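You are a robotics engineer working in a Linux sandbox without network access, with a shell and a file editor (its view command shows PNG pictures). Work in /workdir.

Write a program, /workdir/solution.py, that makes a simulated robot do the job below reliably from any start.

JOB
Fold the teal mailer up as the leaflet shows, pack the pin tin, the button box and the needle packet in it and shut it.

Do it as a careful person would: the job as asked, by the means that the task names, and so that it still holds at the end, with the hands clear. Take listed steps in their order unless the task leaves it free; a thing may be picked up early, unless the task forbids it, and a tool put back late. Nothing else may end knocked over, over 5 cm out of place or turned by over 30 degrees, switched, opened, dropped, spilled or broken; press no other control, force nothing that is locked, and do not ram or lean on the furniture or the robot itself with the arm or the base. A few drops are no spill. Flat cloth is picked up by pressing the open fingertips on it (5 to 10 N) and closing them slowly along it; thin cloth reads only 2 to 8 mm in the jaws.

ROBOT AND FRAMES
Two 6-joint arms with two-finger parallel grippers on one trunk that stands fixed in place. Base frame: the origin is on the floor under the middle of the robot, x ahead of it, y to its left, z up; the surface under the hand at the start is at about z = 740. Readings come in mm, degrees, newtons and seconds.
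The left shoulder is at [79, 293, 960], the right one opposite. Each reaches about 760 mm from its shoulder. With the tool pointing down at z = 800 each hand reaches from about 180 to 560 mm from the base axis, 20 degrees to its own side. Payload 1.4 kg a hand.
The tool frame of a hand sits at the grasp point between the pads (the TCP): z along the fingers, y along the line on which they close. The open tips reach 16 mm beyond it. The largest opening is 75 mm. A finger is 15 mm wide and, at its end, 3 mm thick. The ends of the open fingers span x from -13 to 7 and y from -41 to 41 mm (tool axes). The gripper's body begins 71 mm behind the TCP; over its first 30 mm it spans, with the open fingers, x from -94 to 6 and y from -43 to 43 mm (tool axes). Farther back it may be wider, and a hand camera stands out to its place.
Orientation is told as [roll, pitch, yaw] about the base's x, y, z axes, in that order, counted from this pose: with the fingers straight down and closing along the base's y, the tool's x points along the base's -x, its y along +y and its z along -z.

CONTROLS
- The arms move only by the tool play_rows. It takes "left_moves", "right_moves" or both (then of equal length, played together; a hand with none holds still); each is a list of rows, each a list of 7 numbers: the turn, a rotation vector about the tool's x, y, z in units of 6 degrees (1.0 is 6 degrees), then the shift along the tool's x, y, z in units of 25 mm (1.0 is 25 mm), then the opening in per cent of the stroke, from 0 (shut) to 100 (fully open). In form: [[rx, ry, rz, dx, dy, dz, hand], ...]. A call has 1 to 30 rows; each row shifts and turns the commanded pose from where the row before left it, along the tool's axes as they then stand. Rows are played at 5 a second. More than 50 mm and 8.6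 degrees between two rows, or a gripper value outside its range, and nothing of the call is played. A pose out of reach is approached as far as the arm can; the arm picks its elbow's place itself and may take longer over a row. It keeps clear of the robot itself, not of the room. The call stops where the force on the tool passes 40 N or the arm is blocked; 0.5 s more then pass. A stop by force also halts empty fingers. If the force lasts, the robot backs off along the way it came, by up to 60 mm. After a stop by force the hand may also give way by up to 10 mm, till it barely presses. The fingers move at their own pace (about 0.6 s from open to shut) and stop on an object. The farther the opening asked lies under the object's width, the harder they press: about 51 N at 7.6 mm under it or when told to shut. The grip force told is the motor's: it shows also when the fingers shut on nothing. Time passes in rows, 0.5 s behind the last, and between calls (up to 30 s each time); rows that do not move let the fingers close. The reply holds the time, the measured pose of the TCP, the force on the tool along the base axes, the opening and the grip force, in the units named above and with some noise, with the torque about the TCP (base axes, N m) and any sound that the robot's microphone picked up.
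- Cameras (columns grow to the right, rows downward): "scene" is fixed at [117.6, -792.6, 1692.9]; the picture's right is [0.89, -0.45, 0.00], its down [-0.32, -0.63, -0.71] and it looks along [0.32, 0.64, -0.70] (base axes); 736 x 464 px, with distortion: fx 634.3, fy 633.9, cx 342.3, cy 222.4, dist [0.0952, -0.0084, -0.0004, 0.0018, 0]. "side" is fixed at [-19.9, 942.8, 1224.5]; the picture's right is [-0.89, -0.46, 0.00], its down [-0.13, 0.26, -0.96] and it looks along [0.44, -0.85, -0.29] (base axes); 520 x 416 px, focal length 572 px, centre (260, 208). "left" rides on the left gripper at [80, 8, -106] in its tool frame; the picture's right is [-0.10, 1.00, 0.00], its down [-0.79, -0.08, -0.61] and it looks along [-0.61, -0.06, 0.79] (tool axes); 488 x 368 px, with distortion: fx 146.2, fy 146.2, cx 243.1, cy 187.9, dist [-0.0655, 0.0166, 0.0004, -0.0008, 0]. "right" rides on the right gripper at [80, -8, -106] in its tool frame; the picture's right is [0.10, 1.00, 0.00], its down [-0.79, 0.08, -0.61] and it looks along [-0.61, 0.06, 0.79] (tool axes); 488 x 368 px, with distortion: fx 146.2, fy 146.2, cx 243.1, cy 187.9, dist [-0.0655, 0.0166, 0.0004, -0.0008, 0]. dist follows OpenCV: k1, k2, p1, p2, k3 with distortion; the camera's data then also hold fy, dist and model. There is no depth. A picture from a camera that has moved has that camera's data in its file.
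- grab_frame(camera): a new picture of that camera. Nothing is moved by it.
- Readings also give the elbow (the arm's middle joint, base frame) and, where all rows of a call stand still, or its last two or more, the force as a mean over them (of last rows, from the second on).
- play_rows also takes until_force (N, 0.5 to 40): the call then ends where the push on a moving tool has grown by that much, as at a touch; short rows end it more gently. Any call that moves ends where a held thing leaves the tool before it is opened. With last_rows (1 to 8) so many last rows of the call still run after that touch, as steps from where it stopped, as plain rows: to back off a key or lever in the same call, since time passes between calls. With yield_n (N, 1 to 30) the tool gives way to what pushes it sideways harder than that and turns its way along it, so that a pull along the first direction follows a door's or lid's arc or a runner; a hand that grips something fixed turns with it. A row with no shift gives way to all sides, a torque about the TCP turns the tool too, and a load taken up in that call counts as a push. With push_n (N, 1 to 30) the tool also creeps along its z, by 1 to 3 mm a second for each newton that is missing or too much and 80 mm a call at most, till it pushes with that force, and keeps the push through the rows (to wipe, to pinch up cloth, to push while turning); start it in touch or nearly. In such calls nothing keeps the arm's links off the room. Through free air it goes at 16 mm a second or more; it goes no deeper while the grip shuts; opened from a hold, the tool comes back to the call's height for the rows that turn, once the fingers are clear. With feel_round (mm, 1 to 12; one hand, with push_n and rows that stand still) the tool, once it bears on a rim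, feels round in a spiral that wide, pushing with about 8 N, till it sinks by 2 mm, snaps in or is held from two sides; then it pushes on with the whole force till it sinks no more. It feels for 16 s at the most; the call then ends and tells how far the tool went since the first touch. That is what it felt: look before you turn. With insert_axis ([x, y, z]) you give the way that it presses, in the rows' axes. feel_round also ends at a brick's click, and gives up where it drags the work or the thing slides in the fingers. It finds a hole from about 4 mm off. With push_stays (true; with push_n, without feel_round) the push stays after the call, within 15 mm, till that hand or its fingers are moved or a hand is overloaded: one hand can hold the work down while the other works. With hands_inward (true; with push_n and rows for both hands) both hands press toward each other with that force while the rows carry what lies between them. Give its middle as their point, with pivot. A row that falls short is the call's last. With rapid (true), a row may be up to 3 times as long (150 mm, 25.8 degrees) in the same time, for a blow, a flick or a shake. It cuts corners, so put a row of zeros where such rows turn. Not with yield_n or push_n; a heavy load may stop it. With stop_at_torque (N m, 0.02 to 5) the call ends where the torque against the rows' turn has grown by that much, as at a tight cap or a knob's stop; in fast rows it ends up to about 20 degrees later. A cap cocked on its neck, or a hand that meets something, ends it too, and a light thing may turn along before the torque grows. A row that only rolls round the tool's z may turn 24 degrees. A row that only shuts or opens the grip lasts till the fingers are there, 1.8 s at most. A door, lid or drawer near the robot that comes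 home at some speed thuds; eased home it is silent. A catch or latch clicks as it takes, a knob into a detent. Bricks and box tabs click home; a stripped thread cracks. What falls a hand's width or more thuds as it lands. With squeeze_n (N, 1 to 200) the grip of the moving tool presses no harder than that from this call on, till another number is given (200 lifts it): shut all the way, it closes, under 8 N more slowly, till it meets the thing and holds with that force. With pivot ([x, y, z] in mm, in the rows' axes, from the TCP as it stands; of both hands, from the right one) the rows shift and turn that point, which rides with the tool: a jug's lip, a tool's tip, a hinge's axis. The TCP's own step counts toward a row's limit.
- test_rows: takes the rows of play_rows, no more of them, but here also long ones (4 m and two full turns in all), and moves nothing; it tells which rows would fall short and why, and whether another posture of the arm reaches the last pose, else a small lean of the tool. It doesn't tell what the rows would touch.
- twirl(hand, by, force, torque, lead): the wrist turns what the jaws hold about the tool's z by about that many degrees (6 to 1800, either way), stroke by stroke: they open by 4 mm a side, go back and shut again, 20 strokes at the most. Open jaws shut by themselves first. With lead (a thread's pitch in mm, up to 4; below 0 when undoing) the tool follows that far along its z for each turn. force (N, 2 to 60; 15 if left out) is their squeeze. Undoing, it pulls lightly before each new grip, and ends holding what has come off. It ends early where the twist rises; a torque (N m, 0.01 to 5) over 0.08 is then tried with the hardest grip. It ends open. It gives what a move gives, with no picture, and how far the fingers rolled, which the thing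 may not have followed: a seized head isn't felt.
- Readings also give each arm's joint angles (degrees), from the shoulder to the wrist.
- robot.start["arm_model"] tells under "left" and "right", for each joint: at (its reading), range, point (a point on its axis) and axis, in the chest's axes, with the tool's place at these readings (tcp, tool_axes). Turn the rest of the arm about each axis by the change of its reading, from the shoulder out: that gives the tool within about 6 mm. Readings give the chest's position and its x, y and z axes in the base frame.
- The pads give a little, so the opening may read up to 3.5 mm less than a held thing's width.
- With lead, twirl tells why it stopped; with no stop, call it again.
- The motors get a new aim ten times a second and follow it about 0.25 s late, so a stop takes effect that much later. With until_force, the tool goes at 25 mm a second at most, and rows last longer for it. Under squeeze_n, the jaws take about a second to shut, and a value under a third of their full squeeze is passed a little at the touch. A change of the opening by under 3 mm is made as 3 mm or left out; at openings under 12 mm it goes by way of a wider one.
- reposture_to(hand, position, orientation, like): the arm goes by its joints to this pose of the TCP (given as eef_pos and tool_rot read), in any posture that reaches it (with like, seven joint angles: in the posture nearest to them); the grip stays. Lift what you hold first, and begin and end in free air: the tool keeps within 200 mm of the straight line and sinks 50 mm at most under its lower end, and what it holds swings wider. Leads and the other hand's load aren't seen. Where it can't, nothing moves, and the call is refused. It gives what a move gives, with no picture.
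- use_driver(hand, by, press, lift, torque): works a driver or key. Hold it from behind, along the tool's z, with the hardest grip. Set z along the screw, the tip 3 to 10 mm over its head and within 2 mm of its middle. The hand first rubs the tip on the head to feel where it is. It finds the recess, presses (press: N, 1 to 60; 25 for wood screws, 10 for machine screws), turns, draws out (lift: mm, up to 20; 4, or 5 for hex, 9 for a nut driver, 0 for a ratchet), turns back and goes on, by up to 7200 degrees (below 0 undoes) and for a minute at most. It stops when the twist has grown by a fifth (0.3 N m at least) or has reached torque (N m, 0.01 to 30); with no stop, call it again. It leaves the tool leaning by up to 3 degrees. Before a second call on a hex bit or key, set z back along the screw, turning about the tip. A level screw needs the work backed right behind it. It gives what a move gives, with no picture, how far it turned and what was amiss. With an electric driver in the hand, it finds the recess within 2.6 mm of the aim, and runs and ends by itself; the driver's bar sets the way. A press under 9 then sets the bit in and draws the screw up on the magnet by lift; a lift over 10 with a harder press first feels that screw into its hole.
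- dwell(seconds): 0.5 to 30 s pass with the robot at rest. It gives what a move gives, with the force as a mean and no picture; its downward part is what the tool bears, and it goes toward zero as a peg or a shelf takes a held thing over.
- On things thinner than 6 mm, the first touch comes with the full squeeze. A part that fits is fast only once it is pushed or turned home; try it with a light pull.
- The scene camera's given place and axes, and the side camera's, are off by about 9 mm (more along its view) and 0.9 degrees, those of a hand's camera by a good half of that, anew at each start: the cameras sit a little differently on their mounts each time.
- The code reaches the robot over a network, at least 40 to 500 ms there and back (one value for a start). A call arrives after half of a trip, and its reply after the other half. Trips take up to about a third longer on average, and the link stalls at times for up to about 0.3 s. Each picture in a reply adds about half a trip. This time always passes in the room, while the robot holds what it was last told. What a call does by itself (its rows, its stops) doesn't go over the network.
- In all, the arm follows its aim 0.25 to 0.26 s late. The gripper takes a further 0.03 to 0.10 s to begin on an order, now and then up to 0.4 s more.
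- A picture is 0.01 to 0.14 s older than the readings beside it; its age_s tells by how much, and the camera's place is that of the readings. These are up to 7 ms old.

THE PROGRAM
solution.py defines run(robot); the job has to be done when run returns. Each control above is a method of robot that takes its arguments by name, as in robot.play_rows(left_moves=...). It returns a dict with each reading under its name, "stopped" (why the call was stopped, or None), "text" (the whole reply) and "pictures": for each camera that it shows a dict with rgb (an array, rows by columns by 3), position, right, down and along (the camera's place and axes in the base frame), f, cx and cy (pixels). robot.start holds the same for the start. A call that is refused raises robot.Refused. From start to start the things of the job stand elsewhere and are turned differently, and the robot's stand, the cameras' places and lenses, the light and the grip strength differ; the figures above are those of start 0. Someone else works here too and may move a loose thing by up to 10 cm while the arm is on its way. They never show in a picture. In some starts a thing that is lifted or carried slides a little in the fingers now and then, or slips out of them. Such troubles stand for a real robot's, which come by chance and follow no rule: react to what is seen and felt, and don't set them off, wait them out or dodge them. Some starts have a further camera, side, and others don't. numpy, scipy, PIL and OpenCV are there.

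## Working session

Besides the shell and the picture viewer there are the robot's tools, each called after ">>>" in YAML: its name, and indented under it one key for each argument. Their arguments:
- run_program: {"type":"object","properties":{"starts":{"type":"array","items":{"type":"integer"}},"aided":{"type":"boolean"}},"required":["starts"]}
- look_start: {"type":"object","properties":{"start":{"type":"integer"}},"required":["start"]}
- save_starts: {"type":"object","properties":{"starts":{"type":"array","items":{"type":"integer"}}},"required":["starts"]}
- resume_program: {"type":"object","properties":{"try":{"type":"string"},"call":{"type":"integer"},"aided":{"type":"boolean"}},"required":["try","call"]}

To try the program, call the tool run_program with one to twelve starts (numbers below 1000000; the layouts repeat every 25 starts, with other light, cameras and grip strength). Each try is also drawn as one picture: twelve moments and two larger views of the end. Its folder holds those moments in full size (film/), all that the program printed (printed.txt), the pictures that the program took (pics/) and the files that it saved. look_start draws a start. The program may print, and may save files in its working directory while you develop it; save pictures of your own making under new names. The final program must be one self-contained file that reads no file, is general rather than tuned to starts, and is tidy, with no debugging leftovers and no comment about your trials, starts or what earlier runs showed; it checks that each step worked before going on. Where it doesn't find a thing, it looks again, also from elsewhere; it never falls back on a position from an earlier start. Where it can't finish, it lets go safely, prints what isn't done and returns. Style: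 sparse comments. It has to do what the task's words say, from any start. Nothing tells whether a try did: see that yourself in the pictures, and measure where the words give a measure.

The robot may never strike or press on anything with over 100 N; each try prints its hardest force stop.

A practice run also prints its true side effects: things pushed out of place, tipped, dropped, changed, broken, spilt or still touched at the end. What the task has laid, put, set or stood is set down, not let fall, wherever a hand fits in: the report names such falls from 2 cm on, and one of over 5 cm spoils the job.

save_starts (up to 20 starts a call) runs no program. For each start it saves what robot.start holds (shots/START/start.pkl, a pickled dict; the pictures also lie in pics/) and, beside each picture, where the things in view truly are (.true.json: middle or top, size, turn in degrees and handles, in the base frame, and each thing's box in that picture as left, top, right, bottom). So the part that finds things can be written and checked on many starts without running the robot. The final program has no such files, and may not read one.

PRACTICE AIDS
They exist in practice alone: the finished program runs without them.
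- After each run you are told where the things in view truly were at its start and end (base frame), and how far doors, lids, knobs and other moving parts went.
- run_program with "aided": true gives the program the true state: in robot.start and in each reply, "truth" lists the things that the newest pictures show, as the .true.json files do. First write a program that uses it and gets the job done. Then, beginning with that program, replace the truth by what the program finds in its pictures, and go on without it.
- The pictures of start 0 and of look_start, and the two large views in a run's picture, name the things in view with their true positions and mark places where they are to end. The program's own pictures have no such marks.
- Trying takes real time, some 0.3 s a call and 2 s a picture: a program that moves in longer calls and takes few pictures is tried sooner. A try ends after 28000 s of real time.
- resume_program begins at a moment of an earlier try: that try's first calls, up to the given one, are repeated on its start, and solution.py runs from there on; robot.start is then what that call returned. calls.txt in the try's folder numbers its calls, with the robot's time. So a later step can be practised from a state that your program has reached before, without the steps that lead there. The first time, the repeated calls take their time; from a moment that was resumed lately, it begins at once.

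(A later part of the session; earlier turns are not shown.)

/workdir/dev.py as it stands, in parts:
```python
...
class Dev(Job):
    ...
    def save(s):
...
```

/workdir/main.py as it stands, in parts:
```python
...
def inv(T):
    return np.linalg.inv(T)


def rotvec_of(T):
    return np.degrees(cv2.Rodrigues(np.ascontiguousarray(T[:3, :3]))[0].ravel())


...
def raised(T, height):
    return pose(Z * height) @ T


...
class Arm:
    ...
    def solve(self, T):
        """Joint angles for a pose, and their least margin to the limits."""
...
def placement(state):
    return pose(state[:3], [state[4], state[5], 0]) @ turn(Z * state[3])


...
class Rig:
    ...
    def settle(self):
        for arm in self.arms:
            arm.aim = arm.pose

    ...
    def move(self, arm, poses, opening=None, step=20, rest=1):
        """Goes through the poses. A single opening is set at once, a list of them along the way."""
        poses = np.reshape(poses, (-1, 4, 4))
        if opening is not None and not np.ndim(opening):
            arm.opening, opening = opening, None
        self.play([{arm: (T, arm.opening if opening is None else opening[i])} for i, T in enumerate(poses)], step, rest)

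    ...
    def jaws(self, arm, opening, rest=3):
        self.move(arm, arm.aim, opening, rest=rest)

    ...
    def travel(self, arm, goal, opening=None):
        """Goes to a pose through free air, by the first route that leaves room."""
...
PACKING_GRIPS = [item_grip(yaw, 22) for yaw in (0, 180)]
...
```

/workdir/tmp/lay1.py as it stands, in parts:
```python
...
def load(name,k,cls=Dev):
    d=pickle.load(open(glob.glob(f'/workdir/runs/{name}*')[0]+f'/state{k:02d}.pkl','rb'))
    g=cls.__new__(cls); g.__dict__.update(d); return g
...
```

```bash
cd /workdir; for n in 126 127 128 129 130 131 132 133; do echo "== $n"; grep -E "FAULT|!!|STOP|locate|Trace|Error|cut at" runs/088_start$n/log.txt | cut -c1-230; grep -A9 "^\[20\]" runs/088_start$n/log.txt | grep -o " lid [0-9/-]*" | tr '\n' ' '; echo; done
```

```text
== 126
  FAULT park0but
!! Could not put the button box aside: the fingers do not hold the button box.
  locate but 473,116,78 err -0.0,-0.2,-0 z748 tilt0 in box -270,8,6
  FAULT ajar
!! Could not shut the lid: test.
!! The mailer is folded, packed and shut.
 lid   lid 26/27  lid 84/91 
== 127
  FAULT pack0pin
!! Could not pack the pin tin: the fingers do not hold the pin tin.
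  locate pin 512,191,-0 err 0.4,-0.1,1 z748 tilt0 in box 214,-148,6
!! Could not pack the pin tin: the fingers do not hold the pin tin.
  locate pin 514,190,-1 err 2.0,1.2,-0 z748 tilt0 in box 212,-148,6
  FAULT shut
!! Could not shut the lid: test.
!! The mailer is folded, packed and shut.
 lid   lid 31/28  lid 87/91 
== 128
  FAULT pack1but
!! Could not pack the button box: the fingers do not hold the button box.
  locate but 497,19,-55 err 2.0,-6.4,-1 z748 tilt0 in box 93,-77,6
!! The mailer is folded, packed and shut.
 lid   lid 87/91 
== 129
  FAULT pack2nee
!! Could not pack the needle packet: the fingers do not hold the needle packet.
  FAULT ajar
!! Could not shut the lid: test.
!! The mailer is folded, packed and shut.
 lid   lid 26/28  lid 88/91 
== 130
  FAULT park1nee
!! Could not put the needle packet aside: the fingers do not hold the needle packet.
  locate nee 376,127,-2 err -0.0,-1.1,-0 z748 tilt0 in box -154,271,6
  FAULT shut
!! Could not shut the lid: test.
!! The mailer is folded, packed and shut.
 lid   lid 29/26  lid 87/91 
== 131
  FAULT pack2but
!! Could not pack the button box: the fingers do not hold the button box.
!! The mailer is folded, packed and shut.
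 lid   lid 87/91 
== 132
!! Could not put the button box aside: the button box has been moved.
  FAULT pack1pin
!! Could not pack the pin tin: the fingers do not hold the pin tin.
  locate pin 444,78,-50 err 0.8,2.2,-0 z748 tilt0 in box 105,-55,6
  locate pin 444,80,-49 err 1.2,3.7,1 z748 tilt0 in box 106,-56,6
!! Could not pack the pin tin: the pin tin has gone.
  locate pin 445,76,-50 err 2.2,0.0,0 z748 tilt0 in box 101,-54,6
!! Could not pack the pin tin: the pin tin has gone.
  locate pin 446,77,-50 err 3.0,1.4,0 z748 tilt0 in box 103,-56,6
!! Could not pack the pin tin: the pin tin has gone.
!! Not done: pack the pin tin; pack the button box; pack the needle packet; fold the right wing; fold the left wing; fold the tuck; shut the lid

== 133
   STOP 394 ['stops so far: 1, the hardest at 53 N', 'stopped in row 3 (left hand): the force on the tool passed its limit at 53 N (the readings are from after the stop); the commanded pose is now the measured one'] qL 32,35,100,1
!! Could not pack the needle packet: stopped in row 3 (left hand): the force on the tool passed its limit at 53 N (the readings are from after the stop); the commanded pose is now the measured one.
  locate nee 445,29,-70 err 4.4,-1.1,0 z748 tilt0 in box 1,-77,6
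  locate nee 440,30,-70 err -1.0,0.4,0 z748 tilt0 in box 4,-72,6
!! Could not pack the needle packet: the needle packet has gone.
  locate nee 443,29,-70 err 1.6,-1.3,0 z748 tilt0 in box 3,-76,6
!! Could not pack the needle packet: the needle packet has gone.
  locate nee 442,27,-70 err 0.8,-2.6,0 z748 tilt0 in box 2,-74,6
!! Could not pack the needle packet: the needle packet has gone.
!! Not done: pack the needle packet; fold the right wing; fold the left wing; fold the tuck; shut the lid
```

```bash
cd /workdir && grep -A22 "^\[16\]" runs/088_start133/log.txt | cut -c1-200; ./trc 088_start133 382 404 | cut -c1-180; echo; grep -A14 "^\[14\]" runs/088_start127/log.txt | cut -c1-200;  grep -A22 "^\[14\]" runs/088_start132/log.txt | cut -c1-200; head -12 runs/088_start133/log.txt | cut -c1-250
```

```text
[16] pack the needle packet t=1014 call=379 F4
  look l #49 433,68,91 err 0.1,0.7,0.0 mv 5
  pick nee 587,250,-90 err 5.4,2.1,0 z748 tilt0 w 24.8
  register none
  look l #52 388,54,104 err 2.7,-0.3,0.0 mv 47
   STOP 394 ['stops so far: 1, the hardest at 53 N', 'stopped in row 3 (left hand): the force on the tool passed its limit at 53 N (the readings are from after the stop); the commanded pose is now the
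!! Could not pack the needle packet: stopped in row 3 (left hand): the force on the tool passed its limit at 53 N (the readings are from after the stop); the commanded pose is now the measured one.
  look l #53 371,11,103 err 2.0,0.5,0.2 mv 46
  inside nee False ? / 3,-75,6 y7 t0
  locate nee 445,29,-70 err 4.4,-1.1,0 z748 tilt0 in box 1,-77,6
  locate nee 440,30,-70 err -1.0,0.4,0 z748 tilt0 in box 4,-72,6
!! Could not pack the needle packet: the needle packet has gone.
  look l #59 369,8,104 err 0.3,-1.7,0.6 mv 3
  locate nee 443,29,-70 err 1.6,-1.3,0 z748 tilt0 in box 3,-76,6
!! Could not pack the needle packet: the needle packet has gone.
  look l #62 370,9,103 err 1.3,-1.3,0.1 mv 1
  locate nee 442,27,-70 err 0.8,-2.6,0 z748 tilt0 in box 2,-74,6
!! Could not pack the needle packet: the needle packet has gone.
!! Not done: pack the needle packet; fold the right wing; fold the left wing; fold the tuck; shut the lid
382 travel:832 l 175,-153,57 d1,-1,-2 F1,2,0 w43.6 r -366,111,163 d0,2,-1 F-0,-0,0 w0.0
384 pick:1441 l 184,-156,23 d4,2,-3 F-0,4,0 w43.6
385 pick:1443 l 180,-154,1 d1,4,-3 F1,1,1 w43.6
386 pick:1444 l 180,-155,0 d0,2,-4 F-0,-3,2 w24.8
387 pick:1447 l 170,-210,77 d-10,-52,-7 F5,24,-7 w25.6
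388 travel:832 l 31,-55,28 d32,-74,-62 F-2,-3,-0 w24.8 box-3,18,9,0
389 travel:832 l -7,-18,18 d-6,-36,-72 F0,-2,0 w24.8 box-13,48,13,0
391 travel:832 l 27,-72,118 d-11,-25,-50 F-1,-2,-0 w24.8
393 travel:832 l -32,-39,44 d-31,-57,-46 F9,-4,31 w24.8 r -329,144,162 d1,2,-1 F-0,-1,0 w0.0 box-23,13,1,0
394 set_down:1459 l -41,-43,51 d-40,-62,15 F5,-0,18 w24.8 box-28,14,1,0
395 withdraw:1917 l -51,-29,53 d-10,14,1 F-1,0,0 w38.9 r -328,144,158 d0,1,-4 F0,-0,0 w0.0 wtop+=94 box-38,29,-1,0
396 withdraw:1920 l -27,-30,89 d-7,14,3 F0,1,-1 w38.9
397 travel:832 l 246,2,172 d-7,6,9 F-1,-2,-0 w38.9
398 withdraw:1917 l 252,-2,166 d-1,2,3 F0,0,1 w38.9 r -328,145,153 d0,0,-5 F0,-1,-0 w0.0
399 travel:832 r -330,143,159 d-1,1,-4 F1,1,-0 w0.0
400 travel:832 l 59,-27,207 d-3,2,1 F0,1,0 w38.9 r -328,141,164 d1,-1,0 F0,-1,-1 w0.0
402 travel:832 l -30,-51,135 d-1,3,-2 F-0,1,0 w38.9 r -292,110,164 d1,-1,0 F0,-0,-1 w0.0
404 travel:832 l -40,4,124 d49,-27,-10 F-1,-1,0 w38.9

[14] pack the pin tin t=872 call=364 F2
  look l #44 378,-30,93 err 0.7,-1.6,-0.2 mv 2
  pick pin 515,190,180 err 1.9,-0.1,1 z748 tilt0 w 33.1
  FAULT pack0pin
!! Could not pack the pin tin: the fingers do not hold the pin tin.
  look l #46 376,-30,93 err -1.0,-2.1,-0.0 mv 2
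  inside pin False ? / 212,-146,6 y86 t0
  locate pin 512,191,-0 err 0.4,-0.1,1 z748 tilt0 in box 214,-148,6
  pick pin 516,191,-1 err 4.0,0.5,1 z748 tilt0 w 33.1
  left 394
!! Could not pack the pin tin: the fingers do not hold the pin tin.
  look l #51 377,-29,93 err 0.3,-1.2,0.0 mv 2
  inside pin False ? / 210,-146,6 y86 t0
  locate pin 514,190,-1 err 2.0,1.2,-0 z748 tilt0 in box 212,-148,6
  pick pin 516,189,-0 err 1.8,-1.9,1 z748 tilt0 w 33.1
[14] pack the pin tin t=819 call=344 F3
  look l #42 397,-32,94 err -0.2,-2.8,0.2 mv 6
  pick pin 557,193,180 err 3.6,-0.6,0 z748 tilt0 w 33.4
  FAULT pack1pin
!! Could not pack the pin tin: the fingers do not hold the pin tin.
  look l #44 397,-31,95 err 0.4,-1.6,-0.2 mv 1
  inside pin False ? / 101,-55,6 y35 t0
  locate pin 444,78,-50 err 0.8,2.2,-0 z748 tilt0 in box 105,-55,6
  locate pin 444,80,-49 err 1.2,3.7,1 z748 tilt0 in box 106,-56,6
!! Could not pack the pin tin: the pin tin has gone.
  look l #50 400,-29,95 err 2.8,0.2,-0.3 mv 3
  locate pin 445,76,-50 err 2.2,0.0,0 z748 tilt0 in box 101,-54,6
!! Could not pack the pin tin: the pin tin has gone.
  look l #53 398,-29,94 err 1.4,-0.4,-0.6 mv 2
  locate pin 446,77,-50 err 3.0,1.4,0 z748 tilt0 in box 103,-56,6
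!! Could not pack the pin tin: the pin tin has gone.
!! Not done: pack the pin tin; pack the button box; pack the needle packet; fold the right wing; fold the left wing; fold the tuck; shut the lid
[0] find the mailer t=0 call=0 F1
  survey | 470,-119,152 err -0.0,-1.0,-0.4 | table | 342,950,334,-352 | 474,160,64 err 2.9,-1.2,-1 z748 tilt0 | 437,274,63 err 3.1,0.1,0 z748 tilt0 | 714,260,24 err 3.8,-0.2,1 z748 tilt0
[1] put the pin tin aside t=98 call=33 F4
  pick pin 471,160,64 err 0.6,-1.4,-1 z748 tilt0 w 33.1
[2] put the button box aside t=136 call=44 F6
[3] put the needle packet aside t=136 call=44 F0
  pick nee 717,259,23 err 5.7,1.3,-1 z748 tilt1 w 24.8
[4] lay the blank out t=161 call=55 F4
  blank 470,-119,152 err -0.2,-1.2,-0.3
  blank 455,18,177 err 2.9,-1.8,-0.2
  blank 438,52,181 err 1.5,-3.7,-0.1
  blank 413,75,181 err 2.5,-0.6,0.2
```

```bash
cd /workdir && cat src/d_vision.py | sed -n 1,279p
```

```text
# ---------------------------------------------------------------- vision

def chroma(rgb):
    scale = rgb.max(-1) + 10
    return (rgb[..., 0] - rgb[..., 1]) / scale, (rgb[..., 1] - rgb[..., 2]) / scale


def sample(image, pixels):
    pixels = pixels.astype(np.float32)
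    return cv2.remap(image, pixels[..., 0], pixels[..., 1], cv2.INTER_LINEAR)


def in_sight(camera, points, other_arm, lowest):
    """Which points a hand's camera sees past the other arm and its own gripper, which begins at `lowest`."""
    rays, centres = apply(inv(camera), points), apply(inv(camera), other_arm[::3, :3])
    u, v = np.moveaxis(rays[..., :2] / rays[..., 2:].clip(1), -1, 0)
    tangents = np.sqrt(((centres**2).sum(1) - (other_arm[::3, 3] + 10) ** 2).clip(0))
    lengths = np.linalg.norm(rays, axis=-1, keepdims=True)
    hidden = ((rays @ centres.T > lengths * tangents) & (lengths > tangents)).any(-1)
    return (abs(u) < 1.6) & (v > -1.2) & (v < (1.3 * abs(u) - 0.55).clip(lowest, 1.2)) & ~hidden


class View:
    """A hand camera's picture. Its evidence is 1 on a colour, -1 on bare wood and 0 elsewhere."""

    def __init__(self, arm, picture):
        self.arm, self.lens, self.joints, self.reading = arm, picture, arm.joints, arm.reading
        self.rgb = picture["rgb"].astype(np.float32)
        self.camera = self.camera_with(arm.errors)
        self.other_arm = arm.other.spheres(arm.other.pose, arm.other.width)
        smooth = cv2.GaussianBlur(self.rgb, (0, 0), 0.7)
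        red, yellow = chroma(smooth)
        self.yellowness = yellow
        teal = (red < -0.13) & (abs(yellow - 0.07) < 0.19)
        wood = (red > 0.04) & (yellow > 0.11) & (yellow < 0.35)
        dark = (smooth[..., 0] < 0.42 * np.median(smooth[wood | (red == red.max())][:, 0])) & (red > -0.06) & (yellow > -0.1)
        wood &= ~dark
        masks = {"teal": teal, "dark": dark, "red": (red > 0.42) & (yellow < 0.15), "blue": yellow < -0.17,
                 "yellow": (yellow > 0.38) & (abs(red - 0.19) < 0.17)}
        ridges = (cv2.morphologyEx(red, cv2.MORPH_TOPHAT, np.ones((7, 7))) / 0.2).clip(0, 1)
        self.flutes = cv2.GaussianBlur(ridges - np.float32(0.3) * teal, (0, 0), 0.8)
        self.evidence = {colour: np.float32(mask) - (~mask & (wood | teal)) for colour, mask in masks.items()}

    def camera_with(self, errors):
        return self.arm.corrected(self.reading, self.joints, errors) @ self.arm.mount @ pose(errors[6:9], errors[9:12])

    def project(self, points):
        local = apply(inv(self.camera), points)
        x, y = np.moveaxis(local[..., :2] / np.maximum(local[..., 2:], 5), -1, 0)
        k1, k2, p1, p2, k3 = self.lens.get("dist", np.zeros(5))
        r = np.minimum(x * x + y * y, 9)
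        gain = 1 + r * (k1 + r * (k2 + r * k3))
        x, y = x * gain + 2 * p1 * x * y + p2 * (r + 2 * x * x), y * gain + p1 * (r + 2 * y * y) + 2 * p2 * x * y
        focal = self.lens["f"], self.lens.get("fy", self.lens["f"])
        return np.clip(np.stack([x, y], -1) * focal + (self.lens["cx"], self.lens["cy"]), -3000, 3000)

    def render(self, shape, state):
        """Mask of the shape, its outline pixels and the indices of those that face the camera."""
        pixels = self.project(shape.points(state))
        mask = np.zeros(self.rgb.shape[:2], np.uint8)
        facing = [face for face in shape.faces if cv2.contourArea(pixels[face].astype(np.float32), True) < 0]
        for face in facing:
            cv2.fillPoly(mask, [np.round(pixels[face] * 16).astype(np.int32)], 1, shift=4)
        return mask, pixels, np.concatenate(facing + [np.zeros(0, int)])

    def edges(self, shape, state, reach):
        """Silhouette points, their outward normals and how far out the picture's edge lies (nan if unseen)."""
        mask, pixels, chosen = self.render(shape, state)
        along = pixels[shape.next[chosen]] - pixels[chosen]
        length = np.linalg.norm(along, axis=1, keepdims=True) + 1e-9
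        middle, normals = pixels[chosen] + along / 2, along[:, ::-1] * (-1, 1) / length
        framed = (middle > 4).all(1) & (middle < np.array(mask.shape[::-1]) - 5).all(1)
        keep = framed & (length[:, 0] > 0.8) & (np.linalg.norm(shape.points(state, chosen) - self.camera[:3, 3], axis=1) > 95)
        if keep.any():
            keep &= sample(mask, middle[:, None] + normals[:, None] * [[2], [4]]).sum(1) == 0
        chosen, middle, normals = chosen[keep], middle[keep], normals[keep]
        if not len(chosen):
            return chosen, normals, np.zeros(0)
        offsets, half = np.arange(-reach - 2.5, reach + 2.6, 0.5), 5
        lines = middle[:, None] + normals[:, None] * offsets[:, None]
        evidence, rgb = sample(self.evidence[shape.colour], lines), sample(self.rgb, lines)
        windows = np.lib.stride_tricks.sliding_window_view(rgb, 2 * half + 1, axis=1)
        contrast = windows[..., 0] - windows[..., -1]
        cover = np.einsum("nkcw,nkc->nkw", windows - windows[..., -1:], contrast) / ((contrast**2).sum(-1) + 1)[..., None]
        shift = (np.clip(cover, 0, 1).sum(-1) - half - 0.5) / 2
        crossing = (evidence[:, :-2 * half] > 0.6) & (evidence[:, 2 * half:] < -0.6) & (abs(shift) < 0.6)
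        gaps = np.where(crossing, offsets[half:-half] + shift, np.inf)
        gaps = gaps[np.arange(len(gaps)), abs(gaps).argmin(1)]
        hidden = (abs(evidence[:, [len(offsets) // 2 - half, len(offsets) // 2 + half]]) < 0.3).any(1)
        return chosen, normals, np.where(np.isinf(gaps) & hidden, np.nan, gaps)


def overlap(shape, state, views):
    return sum(shape.likeness(state, view) for view in views)


def climb(shape, state, steps, views, scales=(1, 0.5, 0.25), least_gain=0):
    """Coarse search for the state that covers most of the shape's colour."""
    best = overlap(shape, state, views)
    moves = np.eye(len(state))[list(steps)] * np.array(list(steps.values()))[:, None]
    for scale in scales:
        for _ in range(8):
            before = best
            for move in np.r_[moves, -moves] * scale:
                moved = shape.bounded(state + move)
                score = overlap(shape, moved, views)
                if score > best + least_gain:
                    best, state = score, moved
            if best == before:
                break
    return best, state


def scan(state, name, hope, views):
    """The state with the best angle for one flap; where the pictures tell nothing, that is the one hoped for."""
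    def score(angle):
        return overlap(MAILER, creased(state, {name: angle}), views) - 8 * np.log1p(((angle - hope) / 15) ** 2)

    rough = max(range(-48, 135, 4), key=score)
    return creased(state, {name: max(range(rough - 3, rough + 4), key=score)})


class Fit:
    """Least-squares match of a shape's silhouette to the pictures' edges, under a prior."""

    def __init__(self, shape, state, spread, views, prior=None, reaches=(9, 6, 4, 3, 2, 2)):
        prior = state if prior is None else prior
        free = np.flatnonzero(spread)
        stiffness = np.diag(spread[free] ** -2.0)
        self.state, self.camera = state.copy(), views[0].camera
        for reach in reaches:
            rows, gaps = [], []
            for view in views:
                chosen, normals, seen = view.edges(shape, self.state, reach)
                ends = np.r_[chosen, shape.next[chosen]]
                motion = slopes(lambda s: view.project(shape.points(s, ends)), self.state, free)
                rows.append(np.einsum("enik,ni->nk", motion.reshape(2, -1, 2, len(free)), normals) / 2)
                gaps.append(seen)
            rows, gaps = np.concatenate(rows), np.concatenate(gaps)
            found = np.isfinite(gaps)
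            rows, misses, noise = rows[found], np.zeros(found.sum()), max(0.5, reach / 4)
            for _ in range(5):
                weighted = rows.T / (noise**2 + misses**2) / 3
                self.information = weighted @ rows + stiffness
                change = np.linalg.solve(self.information,
                                         weighted @ gaps[found] + stiffness @ (prior - self.state)[free])
                misses = gaps[found] - rows @ change
            self.state[free] += change
            self.state = shape.bounded(self.state)
        self.matched = int((abs(misses) < 1.5).sum())
        self.quality = self.matched / max(1, (~np.isnan(gaps)).sum())


GRID = np.stack(np.meshgrid(np.arange(60, 960, 4.0), np.arange(-760, 520, 4.0), [TABLE], indexing="ij"), -1)[:, :, 0]


def blobs(view, colour, height):
    """Middle and area of each patch of a colour, as if it lay at this height over the table."""
    seen = sample(view.evidence[colour], view.project(GRID + Z * height)) > 0.5
    count, labels = cv2.connectedComponents(cv2.morphologyEx(seen.astype(np.uint8), cv2.MORPH_CLOSE, np.ones((3, 3))))
    return sorted(((16.0 * (labels == i).sum(), *GRID[labels == i].mean(0)[:2]) for i in range(1, count)), reverse=True)


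def top_view(views, images, height=0):
    """One layer on the grid for each picture, masked where it doesn't show that place."""
    layers = []
    for view, image in zip(views, images):
        pixels = view.project(GRID + Z * height)
        seen = sample(view.evidence["dark"], pixels) < 0.5
        seen[seen] = in_sight(view.camera, GRID[seen], view.other_arm, 0.2)
        layers.append(np.ma.array(sample(image, pixels), mask=~seen))
    return np.ma.array(layers)


def find_table(views, blank):
    """Limits of the free table top: near edge, leaflet (for each y of the grid), left end and reels."""
    xs, ys = GRID[:, 0, 0], GRID[0, :, 1]
    x, y = apply(placement(blank), 45 * Y)[:2]
    wood = top_view(views, [-view.evidence["teal"] for view in views])
    tint = top_view(views, [view.yellowness for view in views])
    around = np.hypot(GRID[..., 0] - x, GRID[..., 1] - y) < 230
    for layer, bare in zip(tint, wood):
        layer -= np.ma.median(layer[around & (bare.filled(0) > 0.9)])
    tint, wood = np.ma.median(tint, axis=0), wood.mean(0).filled(0)
    covered = sum((top_view(views, [view.evidence[colour] for view in views], 8) > 0.5).mean(0).filled(0)
                  for colour in ("red", "yellow", "blue"))
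    covered = cv2.dilate(np.uint8((covered > 0.3) & (GRID[..., 1] > y)), np.ones((5, 5))) > 0
    covered |= cKDTree(MAILER.cloud(blank)).query(GRID)[0] < 14

    def step(profile, places, low, high):
        rise = np.convolve(profile, np.repeat([1, -1], 4), "same")
        return places[np.where((places > low) & (places < high), rise, -np.inf).argmax()] - 2

    tint = np.ma.array(tint.clip(-0.1, 0), mask=tint.mask | covered)
    near = step(np.ma.median(tint[:, abs(ys - y) < 300], axis=1).filled(-0.1), xs, 110, x)
    rows = (xs > near + 20) & (xs < near + 340)
    left_end = step(-np.ma.median(tint[rows], axis=0).filled(-0.1), ys, y + 150, 450)
    blocked = ~covered & ((wood < 0.5) | (tint.filled(-1) < -0.09))
    right_end = ys[(blocked[rows].mean(0) > 0.2) & (ys < y - 130) | (ys == ys[0])].max() + 24
    blocked &= (GRID[..., 0] > x + 130) & (ys > right_end) & (ys < left_end - 15)
    far = np.where(binary_opening(blocked, np.ones((8, 8))), GRID[..., 0], xs[-1]).min(0) - 6
    return near, minimum_filter1d(far, 9), left_end, right_end


def find_item(item, views, table, height=0):
    """State of an item that lies at this height on a part of the grid, or None."""
    votes = top_view(views, [view.evidence[item.colour] for view in views], height + 12) > 0.5
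    density = cv2.blur(votes.mean(0).filled(0) * table, (7, 7))
    i, j = np.unravel_index(density.argmax(), density.shape)
    views = [view for view, seen in zip(views, votes.filled(False)) if seen[i - 3:i + 4, j - 3:j + 4].sum() > 20]
    if not views:
        return None
    views = sorted(views, key=lambda view: np.linalg.norm(view.camera[:3, 3] - GRID[i, j]))[:3]
    starts = [np.r_[GRID[i, j] + Z * (height + item.HEIGHT / 2), yaw, 0, 0] for yaw in (0, 45, 90, 135)]
    rough = max((climb(item, s, {0: 6, 1: 6, 3: 15}, views) for s in starts), key=lambda t: t[0])[1]
    fit = Fit(item, rough, np.array([10, 10, 0, 15, 0, 0]), views, reaches=(4, 3, 2, 2))
    return fit.state if fit.matched > 10 and fit.quality > 0.5 else None


def find_blank(view):
    """Rough state of the flat blank from one picture, or None."""
    patches = blobs(view, "teal", 0)
    if not patches or patches[0][0] < 30000:
        return None
    starts = [flat_state(*(patches[0][1:] - apply(turn(Z * yaw), 45 * Y)[:2]), yaw) for yaw in range(0, 360, 20)]
    tries = sorted((climb(MAILER, s, {0: 24, 1: 24, 3: 10}, [view], [1]) for s in starts), key=lambda t: -t[0])
    return max((climb(MAILER, s, {0: 12, 1: 12, 3: 5}, [view]) for _, s in tries[:5]), key=lambda t: t[0])[1]


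def find_fingertips(arm, views):
    """Where the middle of the open fingertips lies in the camera's frame, or None."""
    mount = arm.mount @ pose(arm.errors[6:9], arm.errors[9:12])
    views = [copy.copy(view) for view in views]
    for view in views:
        view.camera = mount
    fit = Fit(finger_shape(arm.width), np.zeros(6), np.array([5, 5, 5, 0.3, 0.3, 0.3]), views)
    return apply(inv(mount) @ placement(fit.state), TIP) if fit.matched > 20 * len(views) else None


def calibrate(arms, sightings):
    """Joint offsets and camera mounts from sightings (view, fit, rest) of the flat blank.

    Sightings with the same `rest` saw the blank in the same place. Returns its last place.
    """
    x = np.r_[arms[0].errors, arms[1].errors, np.zeros(3 + 3 * sightings[-1][2])]
    for _, fit, rest in sightings:
        x[36 + 3 * rest:][:3] = fit.state[[0, 1, 3]]
    spread = np.r_[2 * [0.5, 0.5, 0.5, 3, 2, 3, 4, 4, 7, 0.4, 0.4, 0.4, 2, 2, 2, 0.4, 0.4, 0.2], np.full(len(x) - 36, 1e4)]
    for attempt in range(5):
        information, pull = np.diag(spread**-2.0), -x / spread**2
        for view, fit, rest in sightings:
            def miss(v):
                state = state_of(fit.camera @ inv(view.camera_with(v)) @ placement(flat_state(*v[18:])))
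                return wrap(state - fit.state[:6])

            slots = np.r_[18 * arms.index(view.arm) + np.arange(18), 36 + 3 * rest + np.arange(3)]
            error, rows = miss(x[slots]), slopes(miss, x[slots])
            weight = np.linalg.inv(np.linalg.inv(fit.information) + 0.12**2 * rows[:, :6] @ rows[:, :6].T)
            if attempt > 1:
                weight /= 1 + (error @ weight @ error / 30) ** 2
            information[np.ix_(slots, slots)] += rows.T @ weight @ rows
            pull[slots] -= rows.T @ weight @ error
        for i, arm in enumerate(arms):
            def tip_miss(v):
                return apply(inv(arm.mount @ pose(v[:3], v[3:])), TIP) - arm.tip_in_camera

            if arm.tip_in_camera is not None:
                slots = 18 * i + np.arange(6, 12)
                rows = slopes(tip_miss, x[slots])
                information[np.ix_(slots, slots)] += rows.T @ rows / 0.5**2
                pull[slots] -= rows.T @ tip_miss(x[slots]) / 0.5**2
        x += np.linalg.solve(information, pull)
    for arm, errors in zip(arms, (x[:18], x[18:36])):
        arm.errors, arm.base = errors, arm.base_with(errors)
    for view, *_ in sightings:
        view.camera = view.camera_with(view.arm.errors)
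    return flat_state(*x[-3:])
```

```bash
cd /workdir && sed -n 379,396p runs/088_start133/calls.txt | tr '\n' '|'; echo; ls runs/088_start133/film; cat tmp/lay1.py; python3 - <<'E'
import sys; sys.path.insert(0,'/workdir'); sys.path.insert(0,'/workdir/tmp')
import pickle,numpy as np
from main import *
np.set_printoptions(precision=1,suppress=True,linewidth=200)
d=pickle.load(open('runs/088_start133/state16.pkl','rb'))
L=d['left']; it=d['items'][2]; print(it.state)
st=np.array([587,250,it.state[2],it.state[3],0,0]); 
for g in PACKING_GRIPS:
    T=placement(st)@g
    for h in (0,20,40,60,80,120): q,m=L.solve(raised(T,h)); print(h,q-L.errors[:6],round(m,1))
P=pickle.load(open('runs/088_start133/pics.pkl','rb'))['pics']
for p in P[49:54]: print(p['call'],p['r']['left_joint angles'],p['r']['left_eef_pos'],p['r']['left_tool_rot'])
E
```

```text
379 1014.9 s grab_frame|380 1020.3 s play_rows|381 1020.7 s grab_frame|382 1023.9 s play_rows|383 1024.3 s grab_frame|384 1026.8 s play_rows|385 1028.5 s play_rows|386 1030.6 s play_rows|387 1032.7 s play_rows|388 1040.8 s play_rows|389 1043.8 s play_rows|390 1044.2 s grab_frame|391 1047.3 s play_rows|392 1047.6 s grab_frame|393 1050.5 s play_rows|394 1051.8 s play_rows|395 1054.1 s play_rows|396 1056.0 s play_rows|
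00_0s.png
01_35s.png
02_79s.png
03_128s.png
04_187s.png
05_263s.png
06_373s.png
07_529s.png
08_744s.png
09_872s.png
10_1028s.png
11_1162s.png
import sys,os; sys.path.insert(0,'/workdir'); os.chdir('/workdir/tmp')
from dev import *
import glob
def load(name,k,cls=Dev):
    d=pickle.load(open(glob.glob(f'/workdir/runs/{name}*')[0]+f'/state{k:02d}.pkl','rb'))
    g=cls.__new__(cls); g.__dict__.update(d); return g
if __name__=='__main__':
    g=load('079_start45',5)
    print([f0(i.state[[0,1,3]]) for i in g.items], g.near,g.left_end,g.right_end, np.unique(g.far))
    left,right=g.arms
    plans = [(right, tuck_lift_path(8)[1::3] + [behind(225, 75, 55), behind(250, 69, 63), lid_grip(5, 27),
                                                    lid_grip(154, 75)], 20, PIN_FOR_BACK),
                 (left, [PIN_FOR_BACK, before(100, 44, 62), front_grip(30), front_grip(90)], 30, lid_grip(88, 50)),
                 (left, [before(75, 50, 52), front_push(150)[0]], 0, PIN_FOR_FRONT),
                 (right, [PIN_FOR_FRONT, backed(PIN_FOR_FRONT, 130)], 0, front_push(90)[0]),
                 (left, [wall_grip(1, 10)], 30, None)]
    for b in (g.box,flat_state(460,-70,171),flat_state(470,-203,188),flat_state(434,-116,178)):
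        g.box=b
        p,gain=g.best_place(plans,180,allowed=g.confined); print(b[[0,1,3]],p,gain,g.confined(p))
        loose, cloud = cKDTree(g.loose_points()), apply(inv(g.frame), MAILER.points(g.box)[::3])
        for place in (p,):
            frame = placement(flat_state(*place)); print(' ',place,g.box_margins(cloud,frame))
            for arm, poses, opening, other in plans:
                other = arm.other.spheres(g.home_pose(arm.other) if other is None else frame @ other, 3)
                print('    ',arm.name,np.min([g.margins(arm, frame @ T, opening, other, loose) for T in poses],0))
[582. 244. 748. -90.   0.   0.]
0 [  8.8  71.6  39.8  67.8 111.8 100.2] 15.8
20 [  8.8  70.4  37.6  71.2 111.8 100.2] 13.6
40 [  8.7  69.8  34.2  75.2 111.8 100.2] 10.2
60 [  8.7  70.2  28.9  80.1 111.8 100.2] 4.9
80 [  8.7  75.   14.7  89.5 111.8 100.1] -9.4
120 [  8.7  70.7  14.7  93.8 111.8 100.1] -20.4
0 [  2.7  66.8  49.5  58.3  68.1 -86.3] 25.5
20 [  2.7  65.2  47.8  61.5  68.1 -86.3] 23.8
40 [  2.6  64.1  45.5  65.   68.1 -86.4] 21.5
60 [  2.6  63.4  42.2  68.9  68.1 -86.4] 18.2
80 [  2.6  63.4  37.8  73.4  68.1 -86.4] 13.8
120 [  2.6  70.4  14.7  89.6  68.1 -86.4] -9.5
381 [10.7, 32.2, 0.0, 73.7, 73.8, 71.4, 95.3] [452.9, 129.5, 956.4] [1.5, 18.6, 84.9]
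383 [9.3, 68.6, 0.0, 33.7, 77.5, 111.7, 101.0] [584.0, 235.6, 818.3] [-4.6, -21.2, 92.6]
390 [27.8, 46.6, 0.0, 85.3, 36.7, 66.8, -58.4] [451.6, 58.2, 780.8] [-2.2, -25.6, -88.0]
392 [23.4, 24.2, 0.0, 103.7, 16.2, 73.4, -55.6] [496.2, 96.8, 885.4] [24.4, -31.5, -91.4]
401 [25.7, 19.8, 0.0, 83.5, 61.4, 79.7, -10.1] [395.6, 114.2, 968.6] [-7.4, -16.8, -36.1]
```

```bash
cd /workdir && cat > solution.py <<'E'
import sys; sys.path.insert(0,'/workdir')
from main import *
np.set_printoptions(precision=1,suppress=True,linewidth=200)
class J(Job):
    def note(s,r):
        super().note(r)
        print([l for l in r['text'].split('\n') if not re.match(r'(left|right)_|chest|t:|(left|right) joints',l)],r['left_joint angles'],r['left_contact_force'],(s.left.reading-s.left.command)[:3,3],np.round(np.linalg.norm(rotvec_of(inv(s.left.reading)@s.left.command)),1))
        return r
def run(robot):
    g=J(robot); g.far[:]=900; g.right_end=-400; L=g.left
    T=placement(np.array([587,250,748,-90,0,0.]))@PACKING_GRIPS[0]
    for top in (70,80,90,110):
        try:
            g.travel(L,raised(T,30)); print('lift',top,L.solve(raised(T,top)))
            g.move(L,raised(T,top),step=15,rest=0)
            g.jaws(L,L.opening)
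        except Setback as e: print('setback',e)
        L.command=L.reading; g.settle()
E
```

```text
(no output)
```

>>> run_program:
  starts: [133]
  aided: true

```text
start 133: the program ran to its end; ended at 12 s after 4 calls; force stops 4, the hardest at 75 N; side effects: none; picture: runs/089_start133/film.png
truly, at the start (base frame, mm): teal mailer middle [470.0, -118.0, 741.0], turned 152.0 degrees; pin tin middle [471.0, 161.0, 748.0], turned 65.0 degrees; teal mailer inside top [468.0, -121.0, 743.0], turned 152.0 degrees; button box middle [434.0, 274.0, 748.0], turned -117.0 degrees; needle packet middle [710.0, 260.0, 748.0], turned 23.0 degrees; teal mailer right back ear middle [352.0, -137.0, 741.0], turned to 0.0 degrees (shut 90.0, open 0.0); teal mailer right wall top middle [349.0, -53.0, 741.0], turned to -0.0 degrees (shut 90.0, open 0.0); teal mailer right inner wall middle [323.0, -39.0, 741.0], turned to -0.0 degrees (shut 90.0, open 0.0); teal mailer right outer wall middle [376.0, -68.0, 741.0], turned to -0.0 degrees (shut 90.0, open 0.0); teal mailer right lid wing middle [324.0, -206.0, 741.0], turned to 0.0 degrees (shut 90.0, open 0.0); teal mailer back wall middle [435.0, -183.0, 741.0], turned to -0.0 degrees (shut 90.0, open 0.0); teal mailer lid middle [401.0, -247.0, 741.0], turned to -0.0 degrees (shut 90.0, open 0.0); teal mailer right front ear middle [420.0, -9.0, 741.0], turned to -0.0 degrees (shut 90.0, open 0.0); teal mailer tuck flap middle [368.0, -307.0, 741.0], turned to -0.0 degrees (shut 90.0, open 0.0); teal mailer front wall middle [505.0, -53.0, 741.0], turned to 0.0 degrees (shut 90.0, open 0.0); teal mailer left back ear middle [519.0, -226.0, 741.0], turned to 0.0 degrees (shut 90.0, open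 0.0)
truly, at the end (base frame, mm): teal mailer middle [470.0, -118.0, 741.0], turned 152.0 degrees; pin tin middle [471.0, 161.0, 748.0], turned 65.0 degrees; teal mailer inside top [468.0, -121.0, 743.0], turned 152.0 degrees; button box middle [434.0, 274.0, 748.0], turned -117.0 degrees; needle packet middle [710.0, 260.0, 748.0], turned 23.0 degrees; teal mailer right back ear middle [352.0, -137.0, 741.0], turned to 0.0 degrees (shut 90.0, open 0.0); teal mailer right wall top middle [349.0, -53.0, 741.0], turned to -0.0 degrees (shut 90.0, open 0.0); teal mailer right inner wall middle [323.0, -39.0, 741.0], turned to -0.0 degrees (shut 90.0, open 0.0); teal mailer right outer wall middle [376.0, -68.0, 741.0], turned to -0.0 degrees (shut 90.0, open 0.0); teal mailer right lid wing middle [324.0, -206.0, 741.0], turned to 0.0 degrees (shut 90.0, open 0.0); teal mailer back wall middle [435.0, -183.0, 741.0], turned to -0.0 degrees (shut 90.0, open 0.0); teal mailer lid middle [401.0, -247.0, 741.0], turned to -0.0 degrees (shut 90.0, open 0.0); teal mailer right front ear middle [420.0, -9.0, 741.0], turned to -0.0 degrees (shut 90.0, open 0.0); teal mailer tuck flap middle [368.0, -307.0, 741.0], turned to -0.0 degrees (shut 90.0, open 0.0); teal mailer front wall middle [505.0, -53.0, 741.0], turned to 0.0 degrees (shut 90.0, open 0.0); teal mailer left back ear middle [519.0, -226.0, 741.0], turned to 0.0 degrees (shut 90.0, open 0.0)
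truly, parts that move: teal mailer right back ear turns from 90 (shut) to 0 (open) degrees: 0 at the start, 0 to 0 on the way, 0 at the end; teal mailer right wall top turns from 90 (shut) to 0 (open) degrees: -0 at the start, -0 to -0 on the way, -0 at the end; teal mailer right inner wall turns from 90 (shut) to 0 (open) degrees: -0 at the start, -0 to -0 on the way, -0 at the end; teal mailer right outer wall turns from 90 (shut) to 0 (open) degrees: -0 at the start, -0 to -0 on the way, -0 at the end; teal mailer right lid wing turns from 90 (shut) to 0 (open) degrees: 0 at the start, 0 to 0 on the way, 0 at the end; teal mailer back wall turns from 90 (shut) to 0 (open) degrees: -0 at the start, -0 to -0 on the way, -0 at the end; teal mailer lid turns from 90 (shut) to 0 (open) degrees: -0 at the start, -0 to -0 on the way, -0 at the end; teal mailer right front ear turns from 90 (shut) to 0 (open) degrees: -0 at the start, -0 to -0 on the way, -0 at the end
['stops so far: 1, the hardest at 46 N', 'stopped in row 20 (left hand): the force on the tool passed its limit at 46 N (the readings are from after the stop); the commanded pose is now the measured one'] [8.7, 75.4, 0.0, 22.9, 70.2, 111.3, 96.5] [-21.2, 3.5, 6.3] [ 56.9 -15.6  23.9] 14.7
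setback stopped in row 20 (left hand): the force on the tool passed its limit at 46 N (the readings are from after the stop); the commanded pose is now the measured one
['stops so far: 2, the hardest at 46 N', 'stopped in row 2 (left hand): the force on the tool passed its limit at 40 N (the readings are from after the stop); the commanded pose is now the measured one'] [8.5, 77.3, 0.0, 27.3, 72.8, 111.4, 96.9] [-5.5, 0.4, -2.1] [ 23.5  -8.9 -17.7] 6.2
setback stopped in row 2 (left hand): the force on the tool passed its limit at 40 N (the readings are from after the stop); the commanded pose is now the measured one
['stops so far: 3, the hardest at 46 N', 'stopped in row 3 (left hand): the force on the tool passed its limit at 40 N (the readings are from after the stop); the commanded pose is now the measured one'] [8.4, 77.1, 0.0, 28.5, 71.6, 111.6, 97.3] [3.5, -0.4, -0.5] [ 24.5  -7.5 -20.9] 6.3
setback stopped in row 3 (left hand): the force on the tool passed its limit at 40 N (the readings are from after the stop); the commanded pose is now the measured one
['stops so far: 4, the hardest at 75 N', 'stopped in row 3 (left hand): the force on the tool passed its limit at 75 N (the readings are from after the stop); the commanded pose is now the measured one'] [10.7, 88.6, 0.0, 14.9, 82.7, 118.2, 97.9] [-9.7, -4.2, 20.6] [ -5.6  -4.1 -60.8] 8.1
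setback stopped in row 3 (left hand): the force on the tool passed its limit at 75 N (the readings are from after the stop); the commanded pose is now the measured one
```

```bash
cd /workdir && grep -h -o -E "'[^']*(reach|short)[^']*'|\"[^\"]*(reach|short)[^\"]*\"" runs/*/log.txt runs/*/printed.txt 2>/dev/null | sed -E 's/[0-9.]+/N/g' | sort | uniq -c | sort -rn | head -20 | cut -c1-330; grep -rh -i "reach" runs/*/printed.txt | sed -E 's/[0-9.]+/N/g' | cut -c1-300 | sort | uniq -c | sort -rn | head
```

```text
     55 'right hand out of reach, approached as far as the arm can: row N (row N: joint N at its end (N is at the shoulder); short by N mm and N degrees)'
     28 'right hand out of reach, approached as far as the arm can: row N (row N: the arm would meet the other arm; short by N mm and N degrees)'
     15 'left hand out of reach, approached as far as the arm can: row N (row N: joint N at its end (N is at the shoulder); short by N mm and N degrees)'
      7 'left hand out of reach, approached as far as the arm can: row N (row N: the arm would meet the other arm; short by N mm and N degrees)'
      7 "left hand out of reach, approached as far as the arm can: row N (row N: the arm would meet the robot's body; short by N mm and N degrees)"
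      5 "right hand out of reach, approached as far as the arm can: row N (row N: the arm would meet the robot's body; short by N mm and N degrees)"
      1 'row N (row N: joint N at its end (N is at the shoulder); short by N mm and N degrees; no clear posture reaches the last pose from here; it does with the tool turned by [N, -N, N] degrees about the base axes)'
      1 'right hand would fall short: row N (row N: joint N at its end (N is at the shoulder); short by N mm and N degrees; no clear posture reaches the last pose from here; it does with the tool turned by [N, -N, N] degrees about the base axes)'
      1 'right hand would fall short'
      1 "right hand out of reach, approached as far as the arm can: row N (row N: the arm can't take that pose from this posture; short by N mm and N degrees)"
      1 "left hand out of reach, approached as far as the arm can: row N (row N: the arm can't take that pose from this posture; short by N mm and N degrees)"
      1 {'stopped': None, 'text': 'right hand would fall short: row N (row N: joint N at its end (N is at the shoulder); short by N mm and N degrees; no clear posture reaches the last pose from here; it does with the tool turned by [N, -N, N] degrees about the base axes)', 'right hand would fall short': 'ro
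```

```bash
cd /workdir && cat > solution.py <<'E'
def run(robot):
    s=robot.start
    print(s['stopped']); print(s['text'][:1200])
E
```

```text
(no output)
```

>>> resume_program:
  try: "088_start133"
  call: 387
  aided: true

```text
start 133: the program ran to its end; ended at 1033 s after 0 calls; force stops 0; side effects: parcel needles is still touched; picture: runs/090_start133/film.png
truly, at the start (base frame, mm): teal mailer middle [470.0, -118.0, 741.0], turned 152.0 degrees; pin tin middle [471.0, 161.0, 748.0], turned 65.0 degrees; teal mailer inside top [468.0, -121.0, 743.0], turned 152.0 degrees; button box middle [434.0, 274.0, 748.0], turned -117.0 degrees; needle packet middle [710.0, 260.0, 748.0], turned 23.0 degrees; teal mailer right back ear middle [352.0, -137.0, 741.0], turned to 0.0 degrees (shut 90.0, open 0.0); teal mailer right wall top middle [349.0, -53.0, 741.0], turned to -0.0 degrees (shut 90.0, open 0.0); teal mailer right inner wall middle [323.0, -39.0, 741.0], turned to -0.0 degrees (shut 90.0, open 0.0); teal mailer right outer wall middle [376.0, -68.0, 741.0], turned to -0.0 degrees (shut 90.0, open 0.0); teal mailer right lid wing middle [324.0, -206.0, 741.0], turned to 0.0 degrees (shut 90.0, open 0.0); teal mailer back wall middle [435.0, -183.0, 741.0], turned to -0.0 degrees (shut 90.0, open 0.0); teal mailer lid middle [401.0, -247.0, 741.0], turned to -0.0 degrees (shut 90.0, open 0.0); teal mailer right front ear middle [420.0, -9.0, 741.0], turned to -0.0 degrees (shut 90.0, open 0.0); teal mailer tuck flap middle [368.0, -307.0, 741.0], turned to -0.0 degrees (shut 90.0, open 0.0); teal mailer front wall middle [505.0, -53.0, 741.0], turned to 0.0 degrees (shut 90.0, open 0.0); teal mailer left back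 ear middle [519.0, -226.0, 741.0], turned to 0.0 degrees (shut 90.0, open 0.0)
truly, at the end (base frame, mm): teal mailer middle [433.0, 67.0, 741.0], turned 91.0 degrees; pin tin middle [453.0, 38.0, 751.0], turned 90.0 degrees; teal mailer inside top [429.0, 67.0, 743.0], turned 91.0 degrees; button box middle [453.0, 92.0, 751.0], turned -90.0 degrees; needle packet middle [602.0, 244.0, 790.0], turned -89.0 degrees; teal mailer right front ear middle [458.0, 142.0, 768.0], turned to 89.4 degrees (shut 90.0, open 0.0); teal mailer right wall top middle [432.0, 142.0, 796.0], turned to 93.8 degrees (shut 90.0, open 0.0); teal mailer right outer wall middle [432.0, 145.0, 769.0], turned to 89.5 degrees (shut 90.0, open 0.0); teal mailer right inner wall middle [432.0, 138.0, 769.0], turned to 85.5 degrees (shut 90.0, open 0.0); ribbon reel middle [454.0, -395.0, 778.0], turned 0.0 degrees; teal mailer front wall middle [479.0, 67.0, 769.0], turned to 89.8 degrees (shut 90.0, open 0.0); teal mailer right back ear middle [405.0, 142.0, 768.0], turned to 89.4 degrees (shut 90.0, open 0.0); ribbon reel middle [508.0, -395.0, 778.0], turned 0.0 degrees; teal mailer right lid wing middle [356.0, 153.0, 831.0], turned to 0.2 degrees (shut 90.0, open 0.0); teal mailer back wall middle [386.0, 66.0, 769.0], turned to 89.4 degrees (shut 90.0, open 0.0); ribbon reel middle [562.0, -395.0, 778.0], turned 0.0 degrees
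truly, parts that move: teal mailer right back ear turns from 90 (shut) to 0 (open) degrees: 0 at the start, -48.1 to 145.2 on the way, 89.4 at the end; teal mailer right wall top turns from 90 (shut) to 0 (open) degrees: -0 at the start, -0 to 96.8 on the way, 93.8 at the end; teal mailer right inner wall turns from 90 (shut) to 0 (open) degrees: -0 at the start, -0 to 111.3 on the way, 85.5 at the end; teal mailer right outer wall turns from 90 (shut) to 0 (open) degrees: -0 at the start, -0.4 to 90.6 on the way, 89.5 at the end; teal mailer right lid wing turns from 90 (shut) to 0 (open) degrees: 0 at the start, 0 to 0.3 on the way, 0.2 at the end; teal mailer back wall turns from 90 (shut) to 0 (open) degrees: -0 at the start, -0.1 to 151.8 on the way, 89.4 at the end; teal mailer lid turns from 90 (shut) to 0 (open) degrees: -0 at the start, -76.5 to 33.1 on the way, -39.8 at the end; teal mailer right front ear turns from 90 (shut) to 0 (open) degrees: -0 at the start, -23.3 to 157.3 on the way, 89.4 at the end
None
t: 1032.7
left_eef_pos: [637.5, 232.8, 842.6]
left_tool_rot: [-16.9, -18.5, 96.9]
left_contact_force: [-24.1, 5.1, -6.8]
left_wrist_torque: [-0.09, -0.86, 0.0]
left_gripper_width: 25.6
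left_finger_force: 34.6
left_joint angles: [8.8, 73.0, 0.0, 21.0, 73.7, 111.8, 100.5]
left_elbow: [329.1, 258.9, 1036.8]
right_eef_pos: [329.8, -301.6, 919.1]
right_tool_rot: [11.6, 2.4, 29.7]
right_contact_force: [0.9, 0.5, 0.3]
right_wrist_torque: [0.0, -0.02, 0.01]
right_gripper_width: 0.0
right_finger_force: 42.8
right_joint angles: [-0.9, 16.7, 0.0, 100.7, 70.6, 81.2, -31.0]
right_elbow: [156.0, -302.1, 1213.0]
left joints allow a turn about the tool's z of: [0.0, -10.0]
right joints allow a turn about the tool's z of: [160.0, -90.0]
chest position: [0.0, 0.0, 960.1]
chest axes: [[1.0, 0.0, 0.0], [0.0, 1.0, 0.0], [0.0, 0.0, 1.0]]
```

```bash
cd /workdir && python3 - <<'E'
import pickle,numpy as np
from PIL import Image
out=[]
for r,ids in (('088_start132',(45,46,47,48,49)),('088_start133',(54,55,56,57,58))):
    P=pickle.load(open(f'runs/{r}/pics.pkl','rb'))['pics']
    print(r,[(i,P[i]['call']) for i in ids])
    out+=[P[i]['p']['rgb'] for i in ids[1:4]]
im=np.vstack([np.hstack(out[:3]),np.hstack(out[3:])]); Image.fromarray(im).save('tmp/m.png')
E
cat src/c_shapes.py | sed -n 95,157p
```

```text
088_start132 [(45, 365), (46, 367), (47, 369), (48, 371), (49, 373)]
088_start133 [(54, 403), (55, 406), (56, 408), (57, 410), (58, 412)]
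        return super().likeness(state, view) + 5 * (sizes * ~hidden) @ sample(view.flutes, view.project(points)[None])[0]

    def frames(self, state):
        frames = {"floor": placement(state)}
        for name, slot in SLOT.items():
            parent, point, axis, _ = PANELS[name]
            frames[name] = frames[parent] @ turn(axis * state[slot], point)
        return list(frames.values())

    def bounded(self, state):
        return np.r_[state[:6], state[6:].clip(*CREASE_RANGES)]

    def frame(self, state, name):
        return self.frames(state)[list(PANELS).index(name)]

    def cloud(self, state):
        return np.vstack([self.points(state)] + [apply(*pair) for pair in zip(self.frames(state), self.filling)])


class Item(Shape):
    HEIGHT = 16.0

    def __init__(self, name, colour, length, width, place):
        self.name, self.length, self.width, self.place = name, length, width, place
        top = np.array([[1, 1, 1], [-1, 1, 1], [-1, -1, 1], [1, -1, 1]]) * [length, width, self.HEIGHT] / 2
        foot = top * [1, 1, -1]
        sides = [np.array([top[i - 1], foot[i - 1], foot[i], top[i]]) for i in range(4)]
        super().__init__(colour, [(0, corners) for corners in [top] + sides])
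        self.state = None


def finger_shape(width):
    faces = []
    for side in (1, -1):
        edge = [[6.3, side * (width / 2 + out), z] for out, z in ((0, 12.4), (1.5, 12.4), (6.3, -15), (15, -36), (0, -36))]
        pad = [[x, side * width / 2, z] for x, z in ((6.3, 12.4), (6.3, -36), (-41.6, -36), (-18.4, 0.5), (-7, 12.4))]
        faces += [(0, np.array(edge[::-side])), (0, np.array(pad[::-side]))]
    return Shape("dark", faces)


def placement(state):
    return pose(state[:3], [state[4], state[5], 0]) @ turn(Z * state[3])


def state_of(T):
    yaw = np.degrees(np.arctan2(T[1, 0] - T[0, 1], T[0, 0] + T[1, 1]))
    return np.r_[T[:3, 3], yaw, rotvec_of(T @ turn(-Z * yaw))[:2]]


def flat_state(x, y, yaw):
    return np.r_[x, y, TABLE + CARD / 2, yaw, np.zeros(2 + len(SLOT))]


def creased(state, angles):
    state = state.copy()
    state[[SLOT[name] for name in angles]] = list(angles.values())
    return state


MAILER = Mailer()
FLAT = np.zeros(6 + len(SLOT))
```

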